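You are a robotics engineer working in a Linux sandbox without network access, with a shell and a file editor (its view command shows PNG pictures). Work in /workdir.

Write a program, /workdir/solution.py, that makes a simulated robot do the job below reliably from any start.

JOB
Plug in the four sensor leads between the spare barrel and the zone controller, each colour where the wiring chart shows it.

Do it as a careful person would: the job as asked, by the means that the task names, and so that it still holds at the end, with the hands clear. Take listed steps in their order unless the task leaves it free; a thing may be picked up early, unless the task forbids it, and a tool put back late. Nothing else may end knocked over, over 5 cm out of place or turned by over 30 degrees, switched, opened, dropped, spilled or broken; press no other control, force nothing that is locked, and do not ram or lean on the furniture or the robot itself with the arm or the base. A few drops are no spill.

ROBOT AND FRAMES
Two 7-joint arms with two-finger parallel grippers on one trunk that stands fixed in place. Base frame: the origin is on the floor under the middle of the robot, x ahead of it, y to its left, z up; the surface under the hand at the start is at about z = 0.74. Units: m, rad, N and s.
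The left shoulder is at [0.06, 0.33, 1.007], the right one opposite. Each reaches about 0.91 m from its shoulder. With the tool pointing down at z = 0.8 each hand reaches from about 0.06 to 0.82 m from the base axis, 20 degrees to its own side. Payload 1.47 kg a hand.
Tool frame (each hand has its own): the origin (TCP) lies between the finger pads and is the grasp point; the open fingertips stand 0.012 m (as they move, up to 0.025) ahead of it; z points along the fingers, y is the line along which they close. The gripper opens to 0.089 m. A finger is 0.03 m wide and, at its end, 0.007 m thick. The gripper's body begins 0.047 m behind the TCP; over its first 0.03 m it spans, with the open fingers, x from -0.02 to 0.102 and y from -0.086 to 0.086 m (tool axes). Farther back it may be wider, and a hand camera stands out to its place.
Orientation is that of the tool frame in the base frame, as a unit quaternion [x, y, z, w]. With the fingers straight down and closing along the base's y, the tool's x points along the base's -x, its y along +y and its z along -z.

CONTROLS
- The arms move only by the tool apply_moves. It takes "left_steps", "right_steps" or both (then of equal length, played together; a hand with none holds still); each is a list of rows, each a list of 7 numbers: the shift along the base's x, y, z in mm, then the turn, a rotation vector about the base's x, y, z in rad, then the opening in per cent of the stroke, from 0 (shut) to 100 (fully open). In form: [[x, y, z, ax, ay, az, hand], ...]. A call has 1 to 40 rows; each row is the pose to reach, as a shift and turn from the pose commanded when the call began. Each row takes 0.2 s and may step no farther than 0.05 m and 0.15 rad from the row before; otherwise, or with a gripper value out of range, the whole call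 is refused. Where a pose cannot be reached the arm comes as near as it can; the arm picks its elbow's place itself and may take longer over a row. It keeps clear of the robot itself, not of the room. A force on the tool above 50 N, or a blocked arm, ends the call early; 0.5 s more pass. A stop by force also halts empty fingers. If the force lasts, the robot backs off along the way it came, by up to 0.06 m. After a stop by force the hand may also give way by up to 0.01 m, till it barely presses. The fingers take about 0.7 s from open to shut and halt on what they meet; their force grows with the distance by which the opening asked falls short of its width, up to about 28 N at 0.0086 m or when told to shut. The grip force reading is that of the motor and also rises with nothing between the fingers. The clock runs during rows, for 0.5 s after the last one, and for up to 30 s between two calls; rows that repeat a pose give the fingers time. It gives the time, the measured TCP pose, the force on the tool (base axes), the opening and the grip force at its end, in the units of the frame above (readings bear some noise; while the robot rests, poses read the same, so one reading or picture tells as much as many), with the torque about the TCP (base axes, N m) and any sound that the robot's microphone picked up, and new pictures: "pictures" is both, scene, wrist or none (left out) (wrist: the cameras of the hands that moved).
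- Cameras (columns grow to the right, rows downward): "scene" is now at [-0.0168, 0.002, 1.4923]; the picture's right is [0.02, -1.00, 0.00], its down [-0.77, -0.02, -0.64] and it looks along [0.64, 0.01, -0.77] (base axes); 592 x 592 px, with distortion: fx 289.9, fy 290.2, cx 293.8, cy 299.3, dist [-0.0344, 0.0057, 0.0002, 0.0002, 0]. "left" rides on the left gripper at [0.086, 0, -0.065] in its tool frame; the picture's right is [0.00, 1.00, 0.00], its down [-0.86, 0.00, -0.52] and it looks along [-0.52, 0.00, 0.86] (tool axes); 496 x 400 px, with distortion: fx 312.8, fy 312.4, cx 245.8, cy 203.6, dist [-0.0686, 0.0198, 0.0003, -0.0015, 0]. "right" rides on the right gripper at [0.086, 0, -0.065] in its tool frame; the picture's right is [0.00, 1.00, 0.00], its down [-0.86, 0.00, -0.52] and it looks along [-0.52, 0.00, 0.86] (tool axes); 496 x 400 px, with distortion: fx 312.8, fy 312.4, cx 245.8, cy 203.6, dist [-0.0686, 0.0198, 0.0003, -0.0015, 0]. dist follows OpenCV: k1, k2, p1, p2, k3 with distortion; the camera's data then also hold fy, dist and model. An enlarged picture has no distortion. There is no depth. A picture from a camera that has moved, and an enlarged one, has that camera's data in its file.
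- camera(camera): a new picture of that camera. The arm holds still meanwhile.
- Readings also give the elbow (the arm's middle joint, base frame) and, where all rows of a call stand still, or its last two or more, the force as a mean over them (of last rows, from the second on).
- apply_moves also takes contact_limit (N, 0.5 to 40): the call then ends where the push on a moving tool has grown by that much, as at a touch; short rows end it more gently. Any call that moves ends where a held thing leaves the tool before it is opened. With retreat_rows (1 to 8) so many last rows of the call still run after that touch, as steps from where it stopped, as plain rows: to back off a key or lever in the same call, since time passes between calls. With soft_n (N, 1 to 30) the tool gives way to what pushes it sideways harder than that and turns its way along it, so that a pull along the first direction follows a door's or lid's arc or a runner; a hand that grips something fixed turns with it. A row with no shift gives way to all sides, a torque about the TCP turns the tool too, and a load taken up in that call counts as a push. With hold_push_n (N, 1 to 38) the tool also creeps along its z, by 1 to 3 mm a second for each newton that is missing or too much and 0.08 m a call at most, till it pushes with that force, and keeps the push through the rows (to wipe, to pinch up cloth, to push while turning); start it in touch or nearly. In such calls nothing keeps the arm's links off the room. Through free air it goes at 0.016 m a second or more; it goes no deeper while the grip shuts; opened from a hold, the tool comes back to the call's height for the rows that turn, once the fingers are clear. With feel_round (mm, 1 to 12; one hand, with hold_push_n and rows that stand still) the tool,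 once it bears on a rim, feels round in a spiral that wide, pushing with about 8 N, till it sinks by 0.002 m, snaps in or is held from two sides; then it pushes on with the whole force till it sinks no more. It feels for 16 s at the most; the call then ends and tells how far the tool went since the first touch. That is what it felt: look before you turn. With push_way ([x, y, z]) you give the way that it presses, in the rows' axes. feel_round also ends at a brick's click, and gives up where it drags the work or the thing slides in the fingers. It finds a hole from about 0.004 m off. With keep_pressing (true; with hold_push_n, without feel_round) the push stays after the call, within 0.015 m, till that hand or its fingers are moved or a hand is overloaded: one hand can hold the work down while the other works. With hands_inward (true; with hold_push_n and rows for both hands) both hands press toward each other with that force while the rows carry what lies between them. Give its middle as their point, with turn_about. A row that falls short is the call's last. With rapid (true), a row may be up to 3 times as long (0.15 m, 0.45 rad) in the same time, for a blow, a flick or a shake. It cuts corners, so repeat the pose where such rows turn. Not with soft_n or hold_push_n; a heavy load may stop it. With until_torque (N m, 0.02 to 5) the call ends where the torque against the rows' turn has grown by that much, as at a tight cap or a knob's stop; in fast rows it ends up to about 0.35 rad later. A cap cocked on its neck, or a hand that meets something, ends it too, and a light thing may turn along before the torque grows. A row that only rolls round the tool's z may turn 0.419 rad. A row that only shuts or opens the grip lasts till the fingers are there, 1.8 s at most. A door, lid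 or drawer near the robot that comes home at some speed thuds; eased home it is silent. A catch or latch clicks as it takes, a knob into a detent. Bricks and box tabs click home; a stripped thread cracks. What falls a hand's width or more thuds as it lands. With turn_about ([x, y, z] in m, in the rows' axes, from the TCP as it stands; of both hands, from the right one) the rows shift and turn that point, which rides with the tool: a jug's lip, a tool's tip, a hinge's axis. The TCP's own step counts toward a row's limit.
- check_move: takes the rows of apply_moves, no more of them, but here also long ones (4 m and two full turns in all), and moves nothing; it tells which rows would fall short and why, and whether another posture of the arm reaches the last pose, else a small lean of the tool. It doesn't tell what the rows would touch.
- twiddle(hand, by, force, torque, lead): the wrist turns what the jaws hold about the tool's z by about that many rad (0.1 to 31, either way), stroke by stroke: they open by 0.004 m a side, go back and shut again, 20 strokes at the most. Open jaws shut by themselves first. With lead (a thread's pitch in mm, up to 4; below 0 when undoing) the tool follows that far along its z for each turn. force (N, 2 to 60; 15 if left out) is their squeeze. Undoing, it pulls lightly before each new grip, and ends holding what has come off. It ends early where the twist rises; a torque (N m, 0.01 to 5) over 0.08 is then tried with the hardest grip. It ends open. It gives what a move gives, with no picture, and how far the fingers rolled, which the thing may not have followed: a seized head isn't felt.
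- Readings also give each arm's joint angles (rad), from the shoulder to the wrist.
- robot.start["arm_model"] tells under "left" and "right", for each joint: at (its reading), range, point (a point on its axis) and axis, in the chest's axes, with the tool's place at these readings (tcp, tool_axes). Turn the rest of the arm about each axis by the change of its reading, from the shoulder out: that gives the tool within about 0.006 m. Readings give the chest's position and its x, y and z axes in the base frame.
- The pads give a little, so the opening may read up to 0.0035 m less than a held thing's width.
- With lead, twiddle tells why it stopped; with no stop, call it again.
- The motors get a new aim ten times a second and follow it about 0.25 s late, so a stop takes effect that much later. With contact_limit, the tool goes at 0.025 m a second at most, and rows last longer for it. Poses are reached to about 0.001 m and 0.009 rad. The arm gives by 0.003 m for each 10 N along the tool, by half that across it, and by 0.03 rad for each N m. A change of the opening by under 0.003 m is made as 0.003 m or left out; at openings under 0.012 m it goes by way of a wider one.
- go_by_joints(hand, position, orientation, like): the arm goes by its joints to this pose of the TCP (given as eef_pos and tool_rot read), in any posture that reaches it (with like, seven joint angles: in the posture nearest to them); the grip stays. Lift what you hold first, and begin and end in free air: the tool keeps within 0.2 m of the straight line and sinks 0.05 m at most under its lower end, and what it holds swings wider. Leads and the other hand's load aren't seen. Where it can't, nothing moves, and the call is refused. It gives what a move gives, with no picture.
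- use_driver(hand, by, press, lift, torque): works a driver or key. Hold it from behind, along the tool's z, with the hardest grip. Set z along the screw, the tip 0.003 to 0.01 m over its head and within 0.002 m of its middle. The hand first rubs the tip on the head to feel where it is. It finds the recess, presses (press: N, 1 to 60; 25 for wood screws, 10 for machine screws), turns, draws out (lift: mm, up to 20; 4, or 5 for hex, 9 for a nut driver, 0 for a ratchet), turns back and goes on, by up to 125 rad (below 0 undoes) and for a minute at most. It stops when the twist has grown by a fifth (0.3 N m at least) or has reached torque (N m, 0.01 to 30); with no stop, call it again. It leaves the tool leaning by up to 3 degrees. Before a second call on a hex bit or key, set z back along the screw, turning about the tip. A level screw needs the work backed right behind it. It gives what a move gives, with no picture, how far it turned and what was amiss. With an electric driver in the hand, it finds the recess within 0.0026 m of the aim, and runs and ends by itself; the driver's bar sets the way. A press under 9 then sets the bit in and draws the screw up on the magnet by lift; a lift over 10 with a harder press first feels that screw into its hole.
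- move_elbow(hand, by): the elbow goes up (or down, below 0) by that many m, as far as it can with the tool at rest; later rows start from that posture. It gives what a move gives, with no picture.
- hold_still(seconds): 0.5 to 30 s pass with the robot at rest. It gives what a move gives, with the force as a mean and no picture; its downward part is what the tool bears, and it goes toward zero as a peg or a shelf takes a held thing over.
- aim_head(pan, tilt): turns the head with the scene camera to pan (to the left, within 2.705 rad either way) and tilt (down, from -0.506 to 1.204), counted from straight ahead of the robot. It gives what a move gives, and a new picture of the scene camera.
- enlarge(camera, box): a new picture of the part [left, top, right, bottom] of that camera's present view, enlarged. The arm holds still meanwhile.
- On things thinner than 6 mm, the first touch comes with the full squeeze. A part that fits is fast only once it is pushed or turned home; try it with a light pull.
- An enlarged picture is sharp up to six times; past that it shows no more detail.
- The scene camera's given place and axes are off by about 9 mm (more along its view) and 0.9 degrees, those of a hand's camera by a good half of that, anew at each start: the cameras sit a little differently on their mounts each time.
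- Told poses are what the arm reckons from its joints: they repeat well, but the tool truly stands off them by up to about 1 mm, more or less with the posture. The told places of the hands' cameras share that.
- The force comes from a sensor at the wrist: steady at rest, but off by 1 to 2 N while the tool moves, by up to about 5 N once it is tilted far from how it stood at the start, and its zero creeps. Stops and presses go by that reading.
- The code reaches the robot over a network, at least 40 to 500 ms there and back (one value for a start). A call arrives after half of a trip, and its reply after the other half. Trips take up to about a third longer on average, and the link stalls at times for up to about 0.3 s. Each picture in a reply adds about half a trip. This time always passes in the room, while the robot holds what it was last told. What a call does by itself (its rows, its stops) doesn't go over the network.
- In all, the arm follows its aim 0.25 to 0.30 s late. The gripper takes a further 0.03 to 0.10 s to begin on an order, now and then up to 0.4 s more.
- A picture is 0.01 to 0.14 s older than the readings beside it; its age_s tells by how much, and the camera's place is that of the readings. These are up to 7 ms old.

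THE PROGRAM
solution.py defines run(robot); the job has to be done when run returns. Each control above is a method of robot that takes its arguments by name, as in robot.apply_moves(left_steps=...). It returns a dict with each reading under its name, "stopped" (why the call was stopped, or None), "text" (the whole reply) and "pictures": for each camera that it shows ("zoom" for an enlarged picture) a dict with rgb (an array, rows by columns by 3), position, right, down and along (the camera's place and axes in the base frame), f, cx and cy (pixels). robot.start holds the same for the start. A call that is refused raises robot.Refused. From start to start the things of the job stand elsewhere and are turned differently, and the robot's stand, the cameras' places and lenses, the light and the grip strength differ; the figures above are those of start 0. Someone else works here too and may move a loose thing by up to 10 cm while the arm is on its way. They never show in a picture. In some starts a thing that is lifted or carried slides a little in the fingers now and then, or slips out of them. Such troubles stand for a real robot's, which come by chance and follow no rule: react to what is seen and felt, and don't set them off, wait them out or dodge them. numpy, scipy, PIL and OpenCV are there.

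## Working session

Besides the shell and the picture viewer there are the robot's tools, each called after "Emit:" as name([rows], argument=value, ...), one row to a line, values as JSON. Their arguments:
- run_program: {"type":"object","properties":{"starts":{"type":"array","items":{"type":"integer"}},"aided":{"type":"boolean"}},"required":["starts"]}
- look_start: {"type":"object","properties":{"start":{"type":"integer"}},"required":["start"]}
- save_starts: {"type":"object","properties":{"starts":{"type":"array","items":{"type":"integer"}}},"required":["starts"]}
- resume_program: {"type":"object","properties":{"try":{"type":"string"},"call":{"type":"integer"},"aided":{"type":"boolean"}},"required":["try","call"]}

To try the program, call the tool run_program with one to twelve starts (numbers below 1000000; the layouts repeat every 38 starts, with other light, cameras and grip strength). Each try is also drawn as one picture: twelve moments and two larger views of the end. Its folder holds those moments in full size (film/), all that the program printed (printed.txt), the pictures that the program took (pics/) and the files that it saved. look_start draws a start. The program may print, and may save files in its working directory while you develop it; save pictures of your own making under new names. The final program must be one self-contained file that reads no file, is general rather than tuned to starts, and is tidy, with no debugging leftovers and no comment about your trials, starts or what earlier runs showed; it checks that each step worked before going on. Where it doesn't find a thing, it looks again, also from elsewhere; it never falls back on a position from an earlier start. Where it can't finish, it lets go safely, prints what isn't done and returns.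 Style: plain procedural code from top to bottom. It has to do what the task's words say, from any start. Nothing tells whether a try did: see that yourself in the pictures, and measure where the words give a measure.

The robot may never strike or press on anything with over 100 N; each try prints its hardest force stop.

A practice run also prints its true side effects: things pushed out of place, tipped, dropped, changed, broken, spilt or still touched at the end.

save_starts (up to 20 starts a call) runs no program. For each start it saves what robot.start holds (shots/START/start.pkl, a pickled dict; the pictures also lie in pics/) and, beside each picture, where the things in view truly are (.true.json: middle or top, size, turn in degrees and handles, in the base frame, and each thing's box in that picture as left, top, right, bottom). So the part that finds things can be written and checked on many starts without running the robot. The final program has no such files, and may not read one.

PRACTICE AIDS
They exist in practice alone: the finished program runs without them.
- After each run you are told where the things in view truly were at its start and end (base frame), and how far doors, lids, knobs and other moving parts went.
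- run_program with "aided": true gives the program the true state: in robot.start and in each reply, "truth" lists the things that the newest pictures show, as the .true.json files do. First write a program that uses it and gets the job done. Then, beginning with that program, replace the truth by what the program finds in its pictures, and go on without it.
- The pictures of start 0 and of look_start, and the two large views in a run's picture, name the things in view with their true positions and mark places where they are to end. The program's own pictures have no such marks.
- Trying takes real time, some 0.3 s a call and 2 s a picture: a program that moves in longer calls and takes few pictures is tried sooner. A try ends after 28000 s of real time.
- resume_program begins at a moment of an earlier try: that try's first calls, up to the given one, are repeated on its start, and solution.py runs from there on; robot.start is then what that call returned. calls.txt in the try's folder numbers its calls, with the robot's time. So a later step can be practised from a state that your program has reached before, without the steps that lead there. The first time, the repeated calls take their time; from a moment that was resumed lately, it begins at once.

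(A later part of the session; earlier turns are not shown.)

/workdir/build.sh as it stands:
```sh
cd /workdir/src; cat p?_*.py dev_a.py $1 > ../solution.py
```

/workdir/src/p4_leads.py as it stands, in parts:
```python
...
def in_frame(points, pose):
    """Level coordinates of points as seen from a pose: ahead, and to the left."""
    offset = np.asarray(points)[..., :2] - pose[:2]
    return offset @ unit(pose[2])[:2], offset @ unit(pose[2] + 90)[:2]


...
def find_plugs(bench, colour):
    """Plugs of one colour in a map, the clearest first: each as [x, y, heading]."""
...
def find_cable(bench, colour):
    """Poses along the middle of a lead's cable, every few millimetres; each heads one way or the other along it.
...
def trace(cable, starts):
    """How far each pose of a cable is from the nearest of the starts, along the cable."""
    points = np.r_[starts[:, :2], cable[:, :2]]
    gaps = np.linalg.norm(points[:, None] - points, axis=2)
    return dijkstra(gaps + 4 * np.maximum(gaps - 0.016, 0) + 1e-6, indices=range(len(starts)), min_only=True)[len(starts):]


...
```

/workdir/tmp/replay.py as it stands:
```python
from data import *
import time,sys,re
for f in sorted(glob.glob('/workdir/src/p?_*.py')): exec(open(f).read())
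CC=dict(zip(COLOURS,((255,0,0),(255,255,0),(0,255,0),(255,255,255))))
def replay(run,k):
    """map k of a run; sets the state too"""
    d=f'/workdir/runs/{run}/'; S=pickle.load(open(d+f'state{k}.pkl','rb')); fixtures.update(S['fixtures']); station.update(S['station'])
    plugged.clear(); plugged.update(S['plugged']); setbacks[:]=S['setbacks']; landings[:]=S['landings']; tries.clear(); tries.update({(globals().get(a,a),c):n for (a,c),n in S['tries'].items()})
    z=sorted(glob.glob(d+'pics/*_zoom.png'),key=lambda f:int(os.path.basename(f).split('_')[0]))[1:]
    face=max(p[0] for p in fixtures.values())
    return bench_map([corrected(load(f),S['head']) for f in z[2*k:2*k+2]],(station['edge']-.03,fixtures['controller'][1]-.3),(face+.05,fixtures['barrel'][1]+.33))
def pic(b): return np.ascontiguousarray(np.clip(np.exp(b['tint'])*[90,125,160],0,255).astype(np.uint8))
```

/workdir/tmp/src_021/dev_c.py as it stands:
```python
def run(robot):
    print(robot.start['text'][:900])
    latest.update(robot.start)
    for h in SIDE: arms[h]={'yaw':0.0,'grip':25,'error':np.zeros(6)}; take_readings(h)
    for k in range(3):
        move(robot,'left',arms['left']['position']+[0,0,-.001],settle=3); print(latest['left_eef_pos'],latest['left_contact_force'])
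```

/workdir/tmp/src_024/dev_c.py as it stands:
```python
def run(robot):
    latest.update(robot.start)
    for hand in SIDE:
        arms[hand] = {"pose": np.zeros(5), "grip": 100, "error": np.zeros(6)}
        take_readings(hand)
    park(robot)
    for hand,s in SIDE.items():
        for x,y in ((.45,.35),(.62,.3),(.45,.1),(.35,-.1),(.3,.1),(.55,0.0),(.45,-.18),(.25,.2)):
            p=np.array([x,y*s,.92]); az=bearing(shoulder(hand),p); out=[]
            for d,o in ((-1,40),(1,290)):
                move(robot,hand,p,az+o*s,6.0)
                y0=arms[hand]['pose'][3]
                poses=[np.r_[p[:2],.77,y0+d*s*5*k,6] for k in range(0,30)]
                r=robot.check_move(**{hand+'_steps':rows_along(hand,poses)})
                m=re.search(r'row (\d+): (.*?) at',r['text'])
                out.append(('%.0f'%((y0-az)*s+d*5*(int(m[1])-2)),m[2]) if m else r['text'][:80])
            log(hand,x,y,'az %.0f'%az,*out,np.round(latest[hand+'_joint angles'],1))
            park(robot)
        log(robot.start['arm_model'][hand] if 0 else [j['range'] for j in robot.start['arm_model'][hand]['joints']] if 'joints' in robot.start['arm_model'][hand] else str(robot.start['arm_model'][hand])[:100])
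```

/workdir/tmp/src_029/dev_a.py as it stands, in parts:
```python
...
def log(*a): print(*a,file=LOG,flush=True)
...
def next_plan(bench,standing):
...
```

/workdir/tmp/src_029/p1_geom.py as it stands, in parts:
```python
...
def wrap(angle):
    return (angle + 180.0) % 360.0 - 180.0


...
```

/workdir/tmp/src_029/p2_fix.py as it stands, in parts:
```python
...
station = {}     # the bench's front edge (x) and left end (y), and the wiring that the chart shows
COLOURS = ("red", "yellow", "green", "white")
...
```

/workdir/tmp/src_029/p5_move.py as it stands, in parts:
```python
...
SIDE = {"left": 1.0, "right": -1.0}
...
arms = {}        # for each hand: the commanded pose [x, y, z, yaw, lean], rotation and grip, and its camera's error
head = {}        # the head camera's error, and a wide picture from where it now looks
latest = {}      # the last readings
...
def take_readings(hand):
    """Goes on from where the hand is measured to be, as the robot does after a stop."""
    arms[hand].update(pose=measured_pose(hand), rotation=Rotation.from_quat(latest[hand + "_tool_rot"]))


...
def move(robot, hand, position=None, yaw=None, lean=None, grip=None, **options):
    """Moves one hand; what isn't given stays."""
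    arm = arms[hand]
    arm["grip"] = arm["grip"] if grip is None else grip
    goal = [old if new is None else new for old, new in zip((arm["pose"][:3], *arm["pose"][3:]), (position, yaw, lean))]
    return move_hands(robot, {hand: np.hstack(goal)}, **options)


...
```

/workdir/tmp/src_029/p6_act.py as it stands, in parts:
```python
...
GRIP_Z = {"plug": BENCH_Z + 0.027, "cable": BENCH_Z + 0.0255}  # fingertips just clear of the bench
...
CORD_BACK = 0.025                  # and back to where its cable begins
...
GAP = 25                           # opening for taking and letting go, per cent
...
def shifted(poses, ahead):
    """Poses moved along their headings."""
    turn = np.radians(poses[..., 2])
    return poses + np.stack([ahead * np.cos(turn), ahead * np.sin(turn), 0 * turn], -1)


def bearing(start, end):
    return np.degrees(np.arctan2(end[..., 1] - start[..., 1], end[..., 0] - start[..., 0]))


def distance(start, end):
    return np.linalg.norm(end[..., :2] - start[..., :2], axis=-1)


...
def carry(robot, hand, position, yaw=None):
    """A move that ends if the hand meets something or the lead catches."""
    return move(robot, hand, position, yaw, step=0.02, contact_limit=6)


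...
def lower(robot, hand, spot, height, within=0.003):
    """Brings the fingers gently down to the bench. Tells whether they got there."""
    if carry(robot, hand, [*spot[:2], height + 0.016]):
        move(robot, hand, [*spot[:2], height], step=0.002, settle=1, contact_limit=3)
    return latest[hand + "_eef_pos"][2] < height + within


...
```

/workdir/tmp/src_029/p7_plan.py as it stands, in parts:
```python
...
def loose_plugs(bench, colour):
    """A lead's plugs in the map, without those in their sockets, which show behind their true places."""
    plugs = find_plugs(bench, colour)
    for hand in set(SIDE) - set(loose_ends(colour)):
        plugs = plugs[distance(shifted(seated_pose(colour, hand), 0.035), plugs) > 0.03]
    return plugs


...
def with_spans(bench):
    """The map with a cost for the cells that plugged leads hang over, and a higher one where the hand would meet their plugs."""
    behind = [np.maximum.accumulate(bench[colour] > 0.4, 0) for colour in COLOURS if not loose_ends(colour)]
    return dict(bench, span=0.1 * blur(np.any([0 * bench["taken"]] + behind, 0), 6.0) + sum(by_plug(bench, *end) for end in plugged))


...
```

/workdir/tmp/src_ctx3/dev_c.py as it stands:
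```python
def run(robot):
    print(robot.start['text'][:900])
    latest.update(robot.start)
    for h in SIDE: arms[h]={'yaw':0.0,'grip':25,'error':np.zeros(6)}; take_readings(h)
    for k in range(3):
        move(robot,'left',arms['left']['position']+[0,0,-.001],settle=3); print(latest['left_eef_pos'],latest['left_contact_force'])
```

View /workdir/runs/030_start40/film.png

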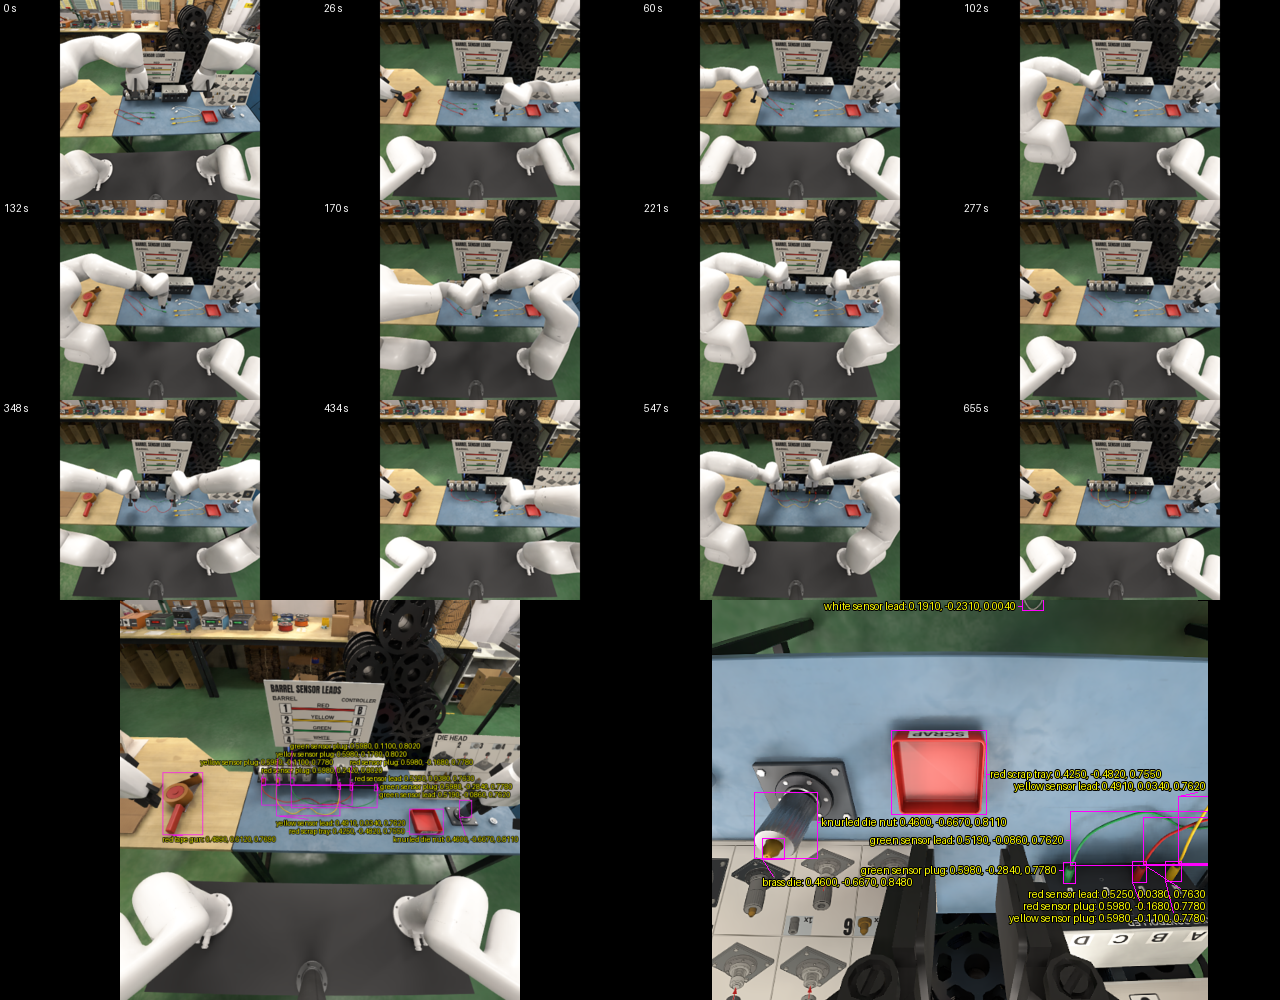

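```bash
cd /workdir; cat src/dev_c.py | head -60; sed -n 35,40p runs/030_start40/log.txt | cut -c1-200; for s in 39 41 42 44 46 47 48 50 51 52 53; do echo == $s; grep -E "call.*L " runs/030_start$s/log.txt | cut -c1-160;  grep -o "'edge': np.float64([0-9.]\{5\}" runs/030_start$s/log.txt; done
```

```text
import time
def chk(robot,*legs,step=0.05):
    poses={h:arms[h]['pose'] for h in SIDE}; paths={h:[] for h in SIDE}
    for goals in legs:
        n=int(max(max(abs(g[3]-poses[h][3])/40,np.linalg.norm(g[:3]-poses[h][:3])/step) for h,g in goals.items()))+1
        for h in SIDE: paths[h]+=list(np.linspace(poses[h],goals.get(h,poses[h]),n+1)[1:])
        poses.update(goals)
    t=robot.check_move(**{h+'_steps':rows_along(h,paths[h]) for h in SIDE})['text']
    m=re.search(r'(left|right) hand would.*?row (\d+): (.*?)[;)]',t)
    return (m[1],paths[m[1]][int(m[2])-1],m[3],t) if m else None
def run(robot):
    latest.update(robot.start)
    first=abs(robot.start['left_eef_pos'][0]-.3528)<.001
    for hand in SIDE:
        arms[hand] = {"pose": np.zeros(5), "grip": GAP, "error": np.zeros(6)}
        take_readings(hand)
    park(robot)
    log(latest['left_joint angles'],latest['right_joint angles'])
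    S=shoulder('left')
    if first:
        for z in (0.767,1.09):
            for az in (-85,-70,-55,-40,-25,-10,10):
                out=[]
                for rel in (-15,20,90,180,270,340,365):
                    P=lambda r,z: np.r_[S+r*unit(az)[:2],z,az+rel,3]
                    r=chk(robot,{'left':P(.42,max(z,.85))},{'left':P(.42,z)},{'left':P(.76,z)},step=.03)
                    out.append('-' if r is None else '%.2f%s'%(distance(S,r[1]),r[2].replace('joint ','j').replace('the arm ','')[:7]))
                log(z,az,*out)
        for az in (-60,-30,0,25):
            out=[]
            for rel in (-15,20,90,180,270,340,365):
                P=lambda r,z: np.r_[S+r*unit(az)[:2],z,az+rel,0]
                r=chk(robot,{'left':P(.3,.85)},{'left':P(.3,.767)},{'left':P(.1,.767)},step=.02)
                out.append('-' if r is None else '%.2f%s'%(distance(S,r[1]),r[2].replace('joint ','j').replace('the arm ','')[:22]))
            log('near',az,*out)
        return
    C=[('right',(0.553,0.101,-90),(0.419,0.092,270)),('right',(0.388,-0.114,-303),(0.514,-0.121,73)),('right',(0.500,0.138,-88),(0.374,0.142,283)),
       ('right',(0.419,-0.059,-324),(0.566,-0.072,55)),('right',(0.421,0.162,-294),(0.560,0.211,74)),('right',(0.403,-0.189,-25),(0.539,-0.166,-63)),
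       ('right',(0.400,-0.027,-286),(0.564,-0.045,90)),('left',(0.302,0.125,267),(0.428,0.134,-99)),('right',(0.597,0.011,-62),(0.434,-0.010,302)),
       ('right',(0.563,0.088,-86),(0.408,0.067,273)),('left',(0.382,0.092,296),(0.513,0.087,-85)),('left',(0.373,0.104,319),(0.512,0.128,-55)),
       ('right',(0.445,0.142,-81),(0.303,0.098,279)),
       ('left',(0.600,-0.024,123),(0.486,-0.071,-237)),('left',(0.584,-0.066,80),(0.421,-0.041,-279)),('left',(0.392,0.122,291),(0.513,0.103,-88)),
       ('right',(0.412,0.113,-75),(0.260,0.054,286)),('right',(0.349,-0.105,-275),(0.499,-0.144,102))]
    def fore(l,r):
        pts=[np.array([p[:2]+k*unit(bearing(p,shoulder(h)))[:2] for k in np.arange(0,.3,.01)]) for h,p in zip(SIDE,(l,r))]
        return distance(pts[0][:,None],pts[1]).min()
    for f,w,g in C:
        s='left' if f=='right' else 'right'; w=np.array(w); g=np.array(g); out=[]
        t=time.time()
        for dz in (0.05,0.0):
          for k in (0,.02,.04,.06,.08,.10):
            W=np.r_[w[0],w[1]+k*SIDE[f],HOVER_Z+dz,w[2],6]; G=np.r_[g[:2],HOVER_Z,g[2],6]
            r=chk(robot,{f:W},{s:G+[0,.15*SIDE[s],0,0,0]},{s:G},{s:G-[0,0,.083,0,0]},step=.09)
            out.append('%.0f%s'%(100*fore(**{f[0]:W,s[0]:G}),'+' if r is None else r[0][0]+r[2].replace('joint ','j').replace('the arm would ','')[:4]))
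            if r is None: break
          out.append('|')
        r=chk(robot,{f:np.r_[w[:2],WAIT_Z,w[2],6]},{s:G},{s:G-[0,0,.083,0,0]},step=.09)
        log(f,w,g,'direct',r and (r[1].round(2),r[2][:25]),*out,'%.0fs'%(time.time()-t))
4 call 240 wL 1.17 right (0.451 -0.400 -252) (0.430 -0.082 1) (0.316 -0.370 -202)
    250 r  [0.4632, -0.3935, 0.7652] 102 0 1 o 0.0031 
    254 r  [0.3611, -0.255, 0.982] 159 -0 0 o 0.0031 
    255 r  [0.315, -0.3705, 0.8055] 159 -0 0 o 0.0031 
    260 r  [0.3084, -0.4112, 0.9397] 159 -0 0 o 0.0221  heard: thud, thud
5 call 264 END []
== 39
3 call 227 wL 1.24 right (0.575 -0.434 -328) (0.387 -0.117 1) (0.545 -0.374 -328)
'edge': np.float64(0.285
== 41
1 call 29 gL 1.82 left (0.513 0.412 214) (0.502 -0.018 1) (0.423 0.292 194)
4 call 139 rL 1.79 left (0.274 0.381 149) (0.402 -0.045 1) (0.349 0.291 189)
7 call 291 wL 1.21 right (0.532 -0.296 -1) (0.383 0.027 1) (0.487 -0.266 19)
'edge': np.float64(0.283
== 42
0 call 20 gL 1.80 left (0.444 0.311 -1) (0.495 -0.059 1) (0.444 0.251 9)
4 call 241 wL 1.15 right (0.580 -0.319 4) (0.450 -0.008 1) (0.415 -0.319 -6)
'edge': np.float64(0.334
== 44
0 call 18 gL 2.09 left (0.448 0.399 133) (0.359 0.076 1) (0.343 0.399 183)
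2 call 107 rL 1.61 left (0.424 0.505 166) (0.375 0.109 1) (0.289 0.400 196)
6 call 288 wL 1.13 right (0.284 -0.128 4) (0.335 0.097 1) (0.359 -0.218 4)
'edge': np.float64(0.228
== 46
0 call 18 wL 2.20 right (0.414 -0.196 -114) (0.379 0.143 1) (0.414 -0.196 -174)
3 call 192 gL 1.56 left (0.324 0.383 254) (0.360 0.096 1) (0.339 0.413 184)
5 call 278 yL 1.17 right (0.337 -0.262 -39) (0.351 0.124 1) (0.412 -0.202 11)
'edge': np.float64(0.236
== 47
2 call 148 wL 1.58 right (0.540 -0.240 3) (0.451 -0.025 1) (0.360 -0.315 -17)
5 call 202 wL 1.80 right (0.327 -0.307 -200) (0.478 -0.060 1) (0.327 -0.322 -210)
7 call 253 wL 2.03 right (0.308 -0.310 8) (0.408 -0.003 1) (0.398 -0.325 -2)
9 call 338 gL 1.27 left (0.469 0.340 263) (0.403 0.032 1) (0.334 0.325 193)
'edge': np.float64(0.282
== 48
2 call 152 wL 1.33 right (0.623 -0.366 20) (0.481 -0.012 1) (0.428 -0.321 -10)
4 call 234 wL 1.45 right (0.624 -0.364 18) (0.479 -0.013 1) (0.414 -0.319 -12)
'edge': np.float64(0.337
== 50
2 call 143 wL 1.24 right (0.404 -0.356 -8) (0.294 0.152 1) (0.359 -0.146 12)
'edge': np.float64(0.182
== 51
3 call 229 wL 1.29 right (0.400 -0.292 -112) (0.355 -0.357 1) (0.310 -0.037 -172)
4 call 250 wL 1.49 right (0.221 -0.119 -40) (0.396 -0.387 1) (0.341 -0.074 -170)
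'edge': np.float64(0.229
== 52
2 call 92 gL 1.65 left (0.470 0.420 39) (0.387 0.070 1) (0.335 0.390 9)
5 call 242 wL 1.13 right (0.397 -0.206 14) (0.369 0.051 1) (0.337 -0.266 -6)
'edge': np.float64(0.233
== 53
1 call 81 gL 1.65 left (0.457 0.338 223) (0.399 0.032 1) (0.382 0.353 183)
4 call 251 wL 1.18 right (0.389 -0.040 -91) (0.347 -0.260 1) (0.404 0.035 -191)
5 call 272 wL 1.33 right (0.404 0.038 -0) (0.381 -0.305 1) (0.434 -0.007 -10)
'edge': np.float64(0.240
```

```bash
cd /workdir; cat > tmp/t_lift.py <<'EOF'
from replay import *
b=replay('030_start40',4)
c,a,A=next_plan(b,set(plugged))
print(c,a.__name__,A)
bb=with_spans(b); pl=loose_plugs(bb,'white'); cab=find_cable(bb,'white'); L=trace(cab,shifted(pl,-CORD_BACK))
k=distance(A[2],cab).argmin(); print(pl,L[k],L.max(),cab[L.argmax()])
k=distance(np.array([.4632,-.3935]),cab).argmin(); print(L[k],cab[k])
EOF
cd tmp; python t_lift.py
```

```text
1.16924810904797 lay_anew ('white', 'right', array([   0.45072983,   -0.40025694, -251.58020782]), array([ 0.4723379 , -0.31575416,  1.13036417]), array([ 0.42988281, -0.08164818,  1.10036417]), array([   0.31572983,   -0.37025694, -201.58020782]))
[[  0.4865  -0.2015 121.    ]
 [  0.523   -0.1765 120.    ]] 0.23963582612326934 0.24497650144453748 [  0.452       -0.4055     111.71401978]
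0.23649904419627465 [  0.449       -0.3975     106.44026947]
```

```bash
cd /workdir; cat > src/dev_d.py <<'EOF'
def run(robot):
    latest.update(robot.start); head["error"]=np.zeros(6)
    for hand in SIDE:
        arms[hand] = {"pose": np.zeros(5), "grip": 100, "error": np.zeros(6)}
    arms['right']['pose'][3]=-258; arms['right']['grip']=0
    for hand in SIDE: take_readings(hand)
    hand='right'; IM=[]
    def snap(t):
        r=robot.enlarge(camera='scene',box=[200,230,520,430]); IM.append(cv2.resize(r['pictures']['zoom']['rgb'],(480,300)))
        cv2.putText(IM[-1],t,(5,20),0,.7,(255,255,0),2)
        log(t,arms[hand]['pose'].round(3),[(x['name'],x.get('middle')) for x in r.get('truth',[]) if 'white' in x['name']])
    lift,top,release=np.array([0.4723,-0.3158,1.1304]),np.array([0.42988,-0.08165,1.10036]),np.array([0.31573,-0.37026,-201.58])
    snap('hover'); carry(robot,hand,lift); snap('lift'); carry(robot,hand,top,release[2]); snap('top')
    top = arms[hand]["pose"][:3]
    low = np.r_[release[:2], GRIP_Z["cable"] + 0.04]
    mid=top + [0.6, 0.6, 0.4] * (low - top)
    move(robot, hand, (top+mid)/2, step=0.012); snap('a')
    move(robot, hand, mid, step=0.012); snap('mid')
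    move(robot, hand, (low+mid)/2, step=0.012); snap('b')
    move(robot, hand, low, step=0.012); snap('low')
    lower(robot, hand, release, GRIP_Z["cable"] + 0.003); snap('down')
    move(robot, hand, grip=GAP); snap('open')
    cv2.imwrite('steps.png',np.vstack([np.hstack(IM[k:k+3]) for k in (0,3,6)])[...,::-1])
EOF
./build.sh dev_d.py
```

```text
(no output)
```

Emit:
resume_program(try="030_start40", call=251, aided=true)

```text
start 40: the program ran to its end; ended at 651 s after 18 calls; force stops 0; side effects: none; picture: runs/031_start40/film.png
truly, at the start (base frame, m): red sensor lead middle [0.465, 0.255, 0.744]; red sensor plug middle [0.381, 0.132, 0.746], turned 156.0 degrees; red sensor plug middle [0.421, 0.112, 0.746], turned 148.0 degrees; yellow sensor lead middle [0.413, -0.303, 0.743]; yellow sensor plug middle [0.375, -0.158, 0.746], turned -177.0 degrees; yellow sensor plug middle [0.419, -0.154, 0.746], turned -178.0 degrees; green sensor lead middle [0.463, 0.161, 0.743]; green sensor plug middle [0.439, 0.011, 0.746], turned 166.0 degrees; green sensor plug middle [0.483, 0.016, 0.746], turned 3.0 degrees; white sensor lead middle [0.513, -0.319, 0.743]; white sensor plug middle [0.492, -0.198, 0.746], turned -153.0 degrees; white sensor plug middle [0.528, -0.173, 0.746], turned 49.0 degrees; red scrap tray middle [0.425, -0.482, 0.755], turned -90.0 degrees
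truly, at the end (base frame, m): red sensor lead middle [0.525, 0.038, 0.763]; red sensor plug middle [0.598, 0.242, 0.802], turned -91.0 degrees; red sensor plug middle [0.598, -0.168, 0.778], turned 125.0 degrees; yellow sensor lead middle [0.491, 0.034, 0.762]; yellow sensor plug middle [0.598, -0.11, 0.778], turned 75.0 degrees; yellow sensor plug middle [0.598, 0.176, 0.802], turned 87.0 degrees; green sensor lead middle [0.519, -0.086, 0.763]; green sensor plug middle [0.598, 0.11, 0.802], turned -96.0 degrees; green sensor plug middle [0.598, -0.284, 0.778], turned 91.0 degrees; white sensor lead middle [0.356, -0.28, 0.744]; white sensor plug middle [0.287, -0.174, 0.746], turned -137.0 degrees; white sensor plug middle [0.434, -0.118, 0.747], turned 168.0 degrees; red scrap tray middle [0.425, -0.482, 0.755], turned -90.0 degrees; knurled die nut middle [0.46, -0.667, 0.811], turned -90.0 degrees; brass die middle [0.46, -0.667, 0.848], turned -90.0 degrees; red tape gun middle [0.489, 0.612, 0.769], turned 5.0 degrees
```

```bash
cd /workdir; cat runs/031_start40/log.txt | cut -c1-330
```

```text
hover [ 4.63000e-01 -3.94000e-01  8.50000e-01 -2.57659e+02 -1.26000e-01] [('white sensor lead', None), ('white sensor plug', None), ('white sensor plug', None)]
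lift [ 4.72000e-01 -3.16000e-01  1.13000e+00 -2.57659e+02 -1.26000e-01] [('white sensor lead', None), ('white sensor plug', None), ('white sensor plug', None)]
top [ 4.3000e-01 -8.2000e-02  1.1000e+00 -2.0158e+02 -1.2600e-01] [('white sensor lead', None), ('white sensor plug', None), ('white sensor plug', None)]
a [ 3.9600e-01 -1.6800e-01  1.0410e+00 -2.0158e+02 -1.2600e-01] [('white sensor lead', None), ('white sensor plug', None), ('white sensor plug', None)]
mid [ 3.6100e-01 -2.5500e-01  9.8200e-01 -2.0158e+02 -1.2600e-01] [('white sensor lead', None), ('white sensor plug', None), ('white sensor plug', None)]
b [ 3.3900e-01 -3.1300e-01  8.9400e-01 -2.0158e+02 -1.2600e-01] [('white sensor lead', None), ('white sensor plug', None), ('white sensor plug', None)]
low [ 3.1600e-01 -3.7000e-01  8.0600e-01 -2.0158e+02 -1.2600e-01] [('white sensor lead', None), ('white sensor plug', None), ('white sensor plug', None)]
down [ 3.1600e-01 -3.7000e-01  7.6800e-01 -2.0158e+02 -1.2600e-01] [('white sensor lead', None), ('white sensor plug', None), ('white sensor plug', None)]
open [ 3.1600e-01 -3.7000e-01  7.6800e-01 -2.0158e+02 -1.2600e-01] [('white sensor lead', None), ('white sensor plug', None), ('white sensor plug', None)]
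```

View /workdir/runs/031_start40/steps.png

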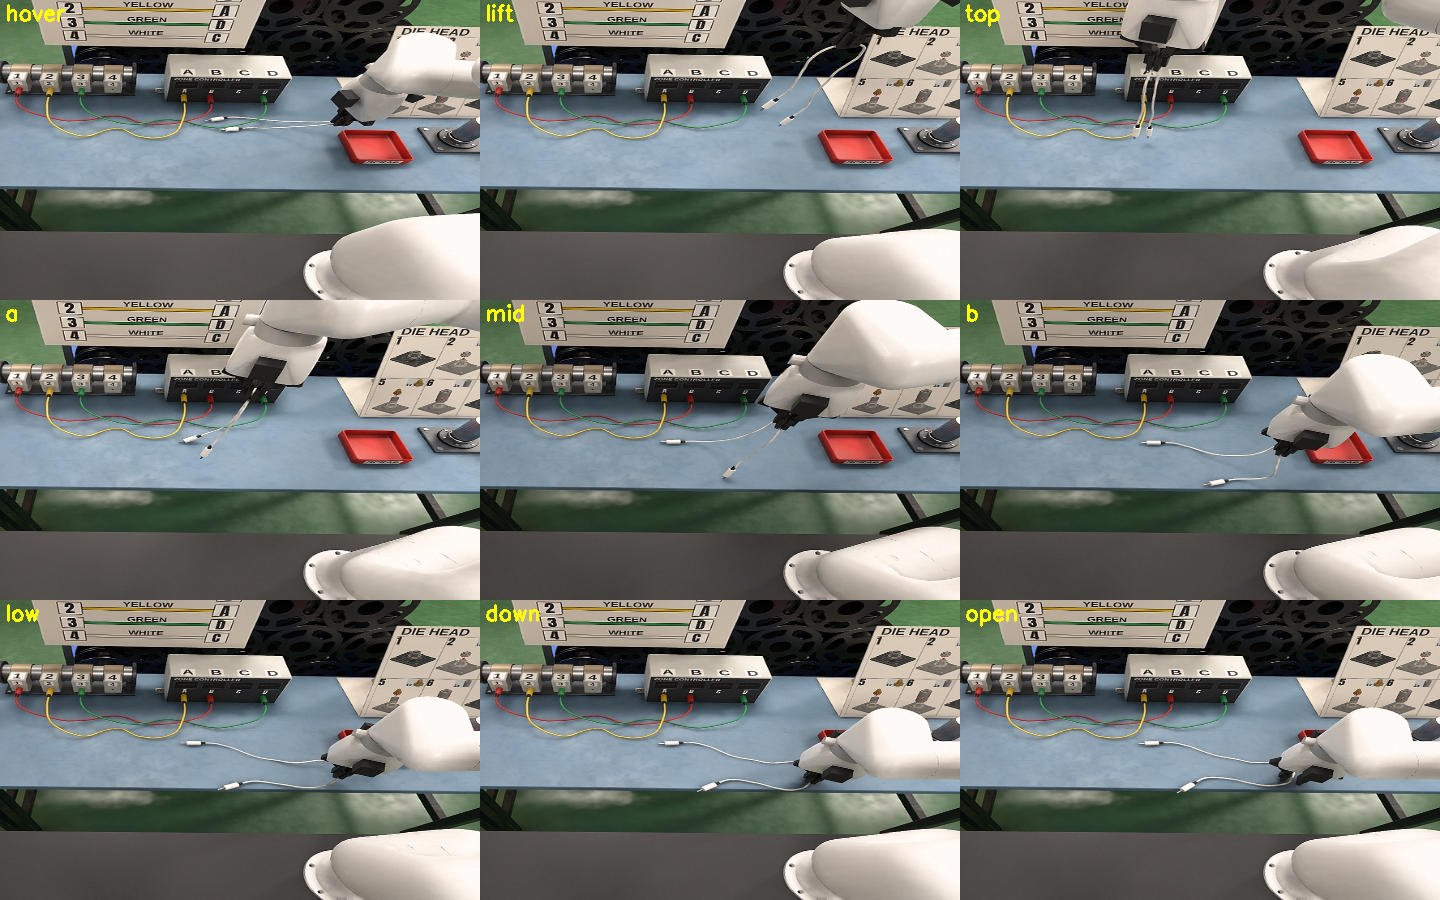

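```bash
cd /workdir/tmp; cat > t_land.py <<'EOF'
from replay import *
out=[]
for d in sorted(sum((glob.glob(f'/workdir/runs/{r}_start*') for r in sys.argv[1:]),[])):
    run=os.path.basename(d); T=open(d+'/log.txt').read()
    for m in re.finditer(r'^(\d+) call \d+ (\w)L [\d.]+ (\w+) \((.*?)\) \((.*?)\) \((.*?)\)\n((?:  .*\n)*)',T,re.M):
        k=int(m[1]); col=[c for c in COLOURS if c[0]==m[2]][0]; g,top,rel=[np.array(list(map(float,m[i].split()))) for i in (4,5,6)]
        if 'FAILED take' in m[7] or not os.path.exists(d+f'/state{k+1}.pkl'): continue
        b=replay(run,k+1); pl=find_plugs(b,col)[:2]; fr=np.r_[rel[:2],bearing(rel,top)]; a,l=in_frame(pl,fr)
        cab=find_cable(b,col); ca,cl=in_frame(cab,fr)
        o=np.argsort(l); s=np.sign(-np.sin(np.radians(fr[2])))
        print(run[:3],run[9:],k,m[2],m[3][0],'dir %4.0f L %.2f in(rel) %.3f |'%(fr[2],distance(rel,top),rel[0]-station['edge']),*['(%.3f %+.3f %+4.0f in %.3f)'%(a[i],l[i],wrap(pl[i,2]-fr[2]),pl[i,0]-station['edge']) for i in o],'sep %.3f'%(distance(pl[0],pl[1]) if len(pl)>1 else 0),flush=True)
EOF
python t_land.py 028 029 030
```

```text
029 0 3 w r dir   70 L 0.31 in(rel) 0.061 | (0.248 -0.033   +1 in 0.178) (0.229 +0.050  -16 in 0.093) sep 0.086
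029 0 6 g l dir  -85 L 0.30 in(rel) 0.093 | (0.229 -0.050   -7 in 0.061) (0.256 +0.030  -20 in 0.143) sep 0.085
029 11 1 w r dir  105 L 0.33 in(rel) 0.206 | (0.227 -0.045  +52 in 0.192) (0.223 +0.025  +43 in 0.125) sep 0.070
029 11 5 w r dir  103 L 0.32 in(rel) 0.167 | (0.241 -0.041  +44 in 0.151) (0.211 +0.048  +43 in 0.071) sep 0.093
029 16 0 r l dir  -98 L 0.31 in(rel) 0.186 | (0.182 -0.052  +38 in 0.110) (0.268 +0.015   +8 in 0.166) sep 0.109
029 16 1 r l dir  -98 L 0.30 in(rel) 0.168 | (0.238 -0.050  +20 in 0.087) (0.242 +0.043   -6 in 0.178) sep 0.092
029 16 3 w r dir  105 L 0.30 in(rel) 0.183 | (0.244 -0.037   +1 in 0.155) (0.247 +0.031  -16 in 0.089) sep 0.068
029 16 6 y r dir -100 L 0.32 in(rel) 0.162 | (0.210 -0.062  +22 in 0.066) (0.267 +0.009  +11 in 0.127) sep 0.091
029 17 0 g l dir  -76 L 0.31 in(rel) 0.156 | (0.258 -0.026   +4 in 0.194) (0.223 +0.053  -14 in 0.262) sep 0.086
029 17 1 g l dir -106 L 0.31 in(rel) 0.215 | (0.239 -0.049  +13 in 0.101) (0.245 +0.037  -10 in 0.182) sep 0.086
029 17 3 w l dir   92 L 0.32 in(rel) 0.149 | (0.216 -0.052  +18 in 0.193) (0.259 +0.027   -1 in 0.113) sep 0.090
029 17 6 y r dir -120 L 0.32 in(rel) 0.258 | (0.210 -0.063  +25 in 0.098) (0.264 +0.015   +9 in 0.139) sep 0.095
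029 22 0 w r dir   78 L 0.34 in(rel) 0.097 | (0.201 -0.053   +7 in 0.193) (0.257 +0.030   +5 in 0.124) sep 0.100
029 22 2 r l dir  -81 L 0.31 in(rel) 0.075 | (0.245 -0.045  +17 in 0.069) (0.252 +0.037   -9 in 0.152) sep 0.083
029 22 4 g l dir  -84 L 0.32 in(rel) 0.100 | (0.254 -0.027   -2 in 0.099) (0.224 +0.041  -13 in 0.164) sep 0.075
029 27 0 g l dir  -70 L 0.34 in(rel) 0.119 | (0.190 -0.071  +11 in 0.118) (0.273 +0.012   +8 in 0.223) sep 0.117
029 27 4 w r dir  120 L 0.32 in(rel) 0.250 | (0.275 -0.005   +5 in 0.118) (0.234 +0.046   -2 in 0.094) sep 0.066
029 28 2 g l dir   91 L 0.32 in(rel) 0.203 | (0.236 -0.035   +2 in 0.234) (0.255 +0.021   -4 in 0.178) sep 0.059
029 29 0 w r dir   74 L 0.31 in(rel) 0.118 | (0.225 -0.052  +13 in 0.231) (0.258 +0.026   -5 in 0.165) sep 0.086
029 29 3 g l dir  -77 L 0.32 in(rel) 0.117 | (0.199 -0.050  +29 in 0.112) (0.256 +0.017  +26 in 0.189) sep 0.087
029 29 4 g l dir   91 L 0.31 in(rel) 0.198 | (0.259 -0.033   +8 in 0.227) (0.224 +0.053  -22 in 0.141) sep 0.093
029 29 5 g l dir  108 L 0.30 in(rel) 0.234 | (0.228 -0.051  +22 in 0.214) (0.246 +0.044  -18 in 0.118) sep 0.096
029 29 6 r l dir  -89 L 0.30 in(rel) 0.111 | (0.247 -0.040  +10 in 0.074) (0.248 +0.038   -8 in 0.152) sep 0.078
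029 29 8 g r dir  -94 L 0.33 in(rel) 0.199 | (0.171 -0.062  +12 in 0.124) (0.273 +0.032   -3 in 0.211) sep 0.139
029 31 3 g l dir  -88 L 0.32 in(rel) 0.128 | (0.204 -0.058  +25 in 0.077) (0.268 +0.010  +15 in 0.147) sep 0.094
029 34 3 w r dir   63 L 0.30 in(rel) 0.037 | (0.246 -0.037  +18 in 0.180) (0.231 +0.040   +9 in 0.104) sep 0.079
029 34 5 g l dir  -74 L 0.31 in(rel) 0.032 | (0.245 -0.039  +13 in 0.064) (0.234 +0.045  -13 in 0.141) sep 0.085
029 5 0 w r dir   88 L 0.30 in(rel) 0.188 | (0.236 -0.041   +5 in 0.237) (0.246 +0.039  -14 in 0.158) sep 0.080
029 5 2 g l dir -107 L 0.34 in(rel) 0.228 | (0.151 -0.075   -1 in 0.113) (0.285 +0.028   +4 in 0.172) sep 0.169
029 7 0 w r dir  104 L 0.31 in(rel) 0.230 | (0.249 -0.033   +4 in 0.202) (0.234 +0.042  -11 in 0.133) sep 0.076
029 7 3 g l dir   82 L 0.33 in(rel) 0.136 | (0.213 -0.061  -35 in 0.227) (0.264 +0.020  -32 in 0.154) sep 0.096
029 7 6 y r dir  119 L 0.30 in(rel) 0.262 | (0.228 -0.029   -7 in 0.179) (0.244 +0.037   -1 in 0.114) sep 0.068
030 39 3 w r dir  122 L 0.30 in(rel) 0.260 | (0.243 -0.031  +31 in 0.160) (0.241 +0.028  +26 in 0.110) sep 0.059
030 40 0 g l dir -113 L 0.31 in(rel) 0.265 | (0.251 -0.044  +11 in 0.128) (0.234 +0.042  -13 in 0.214) sep 0.088
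030 40 4 w r dir   68 L 0.31 in(rel) 0.039 | sep 0.000
030 41 1 g l dir  -76 L 0.32 in(rel) 0.140 | (0.216 -0.058  +26 in 0.138) (0.267 +0.011  +10 in 0.217) sep 0.086
030 41 4 r l dir  -81 L 0.34 in(rel) 0.066 | (0.269 -0.002   -1 in 0.106) (0.153 +0.068   +1 in 0.157) sep 0.135
030 41 7 w r dir  110 L 0.31 in(rel) 0.204 | (0.247 -0.035   +5 in 0.155) (0.239 +0.047  -14 in 0.080) sep 0.083
030 42 0 g l dir  -81 L 0.31 in(rel) 0.110 | (0.258 -0.028   +2 in 0.124) (0.218 +0.059  -16 in 0.204) sep 0.096
030 42 4 w r dir   84 L 0.31 in(rel) 0.081 | (0.252 -0.033   +1 in 0.142) (0.231 +0.048  -21 in 0.059) sep 0.083
030 44 0 g l dir  -87 L 0.32 in(rel) 0.114 | (0.266 -0.014  -12 in 0.114) (0.203 +0.056  -14 in 0.181) sep 0.094
030 44 2 r l dir  -74 L 0.30 in(rel) 0.060 | (0.242 -0.051  +17 in 0.081) (0.258 +0.026   -1 in 0.159) sep 0.078
030 44 6 w r dir   94 L 0.32 in(rel) 0.130 | (0.213 -0.048  +18 in 0.163) (0.258 +0.029   +1 in 0.082) sep 0.090
030 46 0 w r dir   96 L 0.34 in(rel) 0.178 | (0.206 -0.065   +1 in 0.221) (0.278 +0.006   -1 in 0.143) sep 0.101
030 46 3 g l dir  -86 L 0.32 in(rel) 0.103 | (0.214 -0.053  +22 in 0.065) (0.261 +0.024   +2 in 0.144) sep 0.090
030 46 5 y r dir  101 L 0.33 in(rel) 0.176 | (0.266 -0.014  -14 in 0.141) (0.207 +0.062  -11 in 0.077) sep 0.097
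030 47 2 w r dir   73 L 0.30 in(rel) 0.078 | (0.246 -0.035   +3 in 0.185) (0.251 +0.036   -6 in 0.119) sep 0.071
030 47 5 w r dir   60 L 0.30 in(rel) 0.045 | (0.245 -0.036   +4 in 0.199) (0.244 +0.040  -14 in 0.132) sep 0.077
030 47 7 w r dir   88 L 0.32 in(rel) 0.116 | (0.209 -0.054  +14 in 0.176) (0.259 +0.038   -8 in 0.086) sep 0.104
030 47 9 g l dir  -77 L 0.30 in(rel) 0.052 | (0.203 -0.057  +18 in 0.043) (0.262 +0.010  +15 in 0.122) sep 0.090
030 48 4 w r dir   78 L 0.31 in(rel) 0.076 | (0.251 -0.026  +20 in 0.154) (0.241 +0.031  +12 in 0.097) sep 0.058
030 50 2 w r dir  102 L 0.31 in(rel) 0.177 | (0.256 -0.024   -0 in 0.146) (0.244 +0.047  -14 in 0.080) sep 0.072
030 51 3 w r dir  -82 L 0.32 in(rel) 0.081 | (0.282 +0.033  +25 in 0.154) sep 0.000
030 51 4 w r dir  -80 L 0.32 in(rel) 0.112 | (0.219 -0.060  +23 in 0.091) (0.260 +0.016   -1 in 0.173) sep 0.086
030 52 2 g l dir  -81 L 0.32 in(rel) 0.102 | (0.207 -0.056  +26 in 0.080) (0.267 +0.014  +12 in 0.159) sep 0.092
030 52 5 w r dir   84 L 0.32 in(rel) 0.104 | (0.214 -0.053  +17 in 0.178) (0.262 +0.023   -0 in 0.107) sep 0.090
030 53 1 g l dir  -87 L 0.32 in(rel) 0.142 | (0.216 -0.054  +24 in 0.100) (0.266 +0.016   +8 in 0.173) sep 0.087
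030 53 4 w r dir -101 L 0.30 in(rel) 0.164 | (0.186 -0.025  +71 in 0.104) (0.187 +0.003  +51 in 0.131) sep 0.028
030 53 5 w r dir -100 L 0.30 in(rel) 0.194 | (0.182 -0.024  +73 in 0.139) (0.215 +0.030  +61 in 0.186) sep 0.063
```

```bash
cd /workdir; grep -E "call|FAILED|press.*False|hold9|out of reach" runs/030_start47/log.txt | cut -c1-200; echo; sed -n '/^2 call/,/^3 call/p' runs/030_start48/log.txt | cut -c1-200; echo;  sed -n '/^4 call/,/^5 call/p' runs/030_start44/log.txt | cut -c1-200; echo; sed -n '/^3 call/,/^4 call/p' runs/030_start41/log.txt | cut -c1-200; grep -hE "press.*False" runs/030_start*/log.txt | cut -c1-200
```

```text
0 call 18 rC 1.64 right(0.402 0.072 -80) left(0.360 0.067 279) (0.552 0.102 -80)
1 call 84 yC 1.57 left(0.381 -0.044 90) right(0.338 -0.046 -270) (0.531 -0.074 90)
2 call 148 wL 1.58 right (0.540 -0.240 3) (0.451 -0.025 1) (0.360 -0.315 -17)
3 call 168 wC 1.40 right(0.396 -0.076 -293) left(0.464 -0.103 76) (0.291 -0.136 -293)
  FAILED look_closely
  FAILED take
4 call 195 wC 1.76 left(0.462 -0.101 65) right(0.394 -0.075 -298) (0.567 -0.086 65)
  FAILED look_closely
  FAILED take
5 call 202 wL 1.80 right (0.327 -0.307 -200) (0.478 -0.060 1) (0.327 -0.322 -210)
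6 call 224 wC 1.93 right(0.406 -0.099 -314) left(0.476 -0.138 64) (0.301 -0.189 -314)
  FAILED look_closely
  FAILED take
7 call 253 wL 2.03 right (0.308 -0.310 8) (0.408 -0.003 1) (0.398 -0.325 -2)
8 call 273 wC 2.08 left(0.460 -0.130 102) right(0.366 -0.077 -280) (0.535 -0.085 102)
9 call 338 gL 1.27 left (0.469 0.340 263) (0.403 0.032 1) (0.334 0.325 193)
10 call 360 gC 0.85 right(0.398 0.083 -62) left(0.318 0.125 301) (0.488 0.158 -62)
11 call 428 END []

2 call 152 wL 1.33 right (0.623 -0.366 20) (0.481 -0.012 1) (0.428 -0.321 -10)
    158 r cont3 [0.6238, -0.3723, 0.7684] 20 -0 0 o 0.0215  STOP row 10
    159 r  [0.6237, -0.3723, 0.7683] 20 -0 0 o 0.0 
    161 r cont3 [0.6238, -0.3726, 0.7681] 20 -0 0 o 0.0  STOP row 10
  FAILED take
3 call 167 rC 1.60 right(0.407 0.071 -69) left(0.365 0.058 291) (0.557 0.086 -69)

4 call 190 yC 1.18 left(0.374 -0.046 93) right(0.330 -0.050 -270) (0.494 -0.061 93)
    196 l cont3 [0.3783, -0.0441, 0.768] 90 -6 0 o 0.0228  STOP row 10
    197 l  [0.3782, -0.044, 0.768] 90 -6 0 o 0.0129 
    210 r cont3 [0.3398, -0.0422, 0.77] 107 -6 0 o 0.0216  STOP row 10
  FAILED lower
  FAILED take
5 call 225 yC 1.54 right(0.337 -0.048 -249) left(0.376 -0.045 104) (0.232 -0.108 -249)

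3 call 112 rC 1.47 left(0.374 0.200 292) right(0.415 0.214 -67) (0.284 0.365 292)
    120 l  [0.377, 0.2023, 0.7668] -66 -6 -0 o 0.0127 
  FAILED look_closely
  FAILED take
4 call 139 rL 1.79 left (0.274 0.381 149) (0.402 -0.045 1) (0.349 0.291 189)
  press 138 r False 3/2 3/3 4/6 5/9 7/7 7/12 8/13 8/17 9/20 9/22 9/24 10/25 11/26 13/27 15/-3 | yz 0.8,-2.0 0.8,-2.2 1.0,-2.1
  press 120 r False 1/3 2/3 4/5 4/9 5/11 5/1 | yz 0.4,-1.4 2.0,-2.0 2.1,-2.0
  press 132 l False 2/2 3/5 4/7 7/6 7/9 7/12 7/14 8/18 9/22 9/22 9/26 10/28 10/-3 | yz 0.5,-1.1 0.5,-1.4 0.6,-1.3
```

View /workdir/runs/030_start47/maps.png

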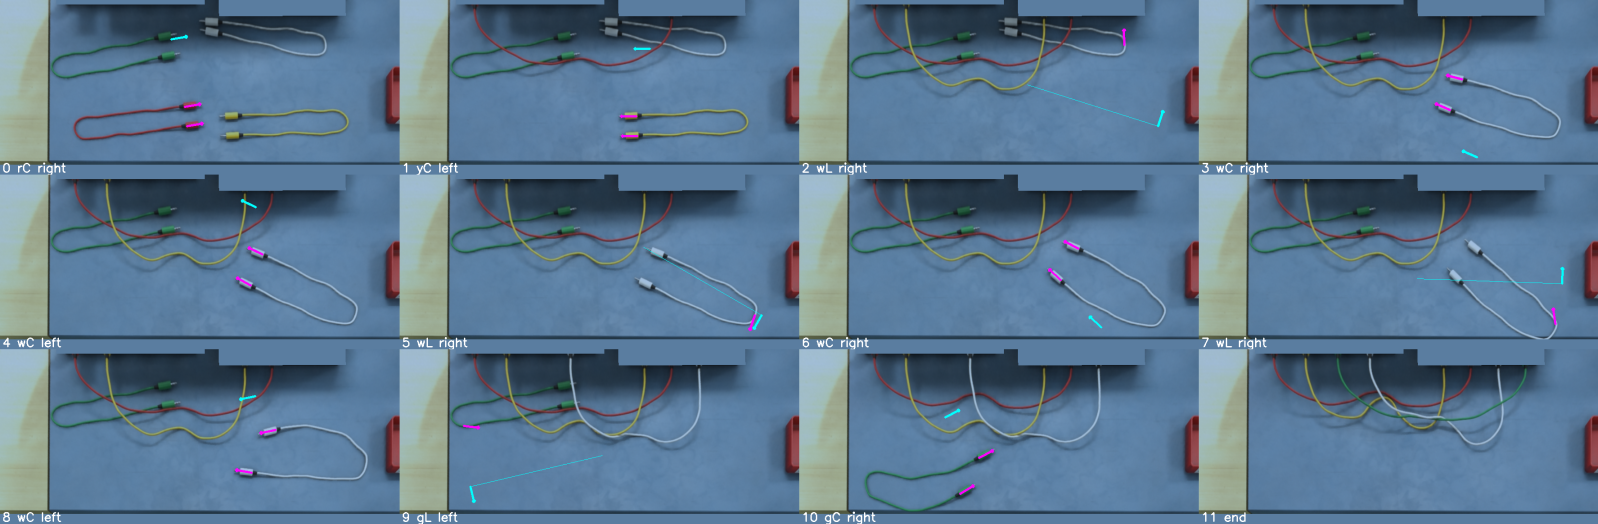

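```bash
cd /workdir/tmp; cat t_look.py; sed -n '/^3 call/,/^7 call/p' ../runs/030_start47/log.txt | cut -c1-200
```

```text
from replay import *
# hand pictures of given (run, step): all hand pictures between the zooms of step k and k+1
def handpics(run,k):
    d=f'/workdir/runs/{run}/'; fs=sorted(glob.glob(d+'pics/*.png'),key=lambda f:int(os.path.basename(f).split('_')[0]))
    z=[i for i,f in enumerate(fs) if 'zoom' in f][1:]
    return fs[z[2*k+1]+1:z[2*k+2]] if 2*k+2<len(z) else fs[z[2*k+1]+1:]
if __name__=='__main__':
    ims=[]
    for a in sys.argv[1:]:
        run,k=a.split(':'); k=int(k); f=handpics(run,k)[-1]; v=load(f); im=v['rgb'].copy()
        cv2.putText(im,a+' '+os.path.basename(f),(5,20),0,.6,(255,255,255),2); ims.append(im); print(a,[os.path.basename(x) for x in handpics(run,k)])
    tile(ims,3,'a.png')
3 call 168 wC 1.40 right(0.396 -0.076 -293) left(0.464 -0.103 76) (0.291 -0.136 -293)
    176 r  [0.3967, -0.0758, 0.7675] 65 -6 0 o 0.0128 
  FAILED look_closely
  FAILED take
4 call 195 wC 1.76 left(0.462 -0.101 65) right(0.394 -0.075 -298) (0.567 -0.086 65)
  FAILED look_closely
  FAILED take
5 call 202 wL 1.80 right (0.327 -0.307 -200) (0.478 -0.060 1) (0.327 -0.322 -210)
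    210 r  [0.3318, -0.3106, 0.766] 156 -0 -0 o 0.0032 
    214 r  [0.3868, -0.2169, 0.9782] 150 0 0 o 0.0032 
    215 r  [0.3258, -0.3221, 0.8057] 150 0 0 o 0.0032 
6 call 224 wC 1.93 right(0.406 -0.099 -314) left(0.476 -0.138 64) (0.301 -0.189 -314)
    231 r cont3 [0.4062, -0.0974, 0.767] 45 -6 0 o 0.0221  STOP row 10
    232 r  [0.4061, -0.0975, 0.767] 45 -6 0 o 0.0128 
  FAILED look_closely
  FAILED take
    251 by joints right []
7 call 253 wL 2.03 right (0.308 -0.310 8) (0.408 -0.003 1) (0.398 -0.325 -2)
```

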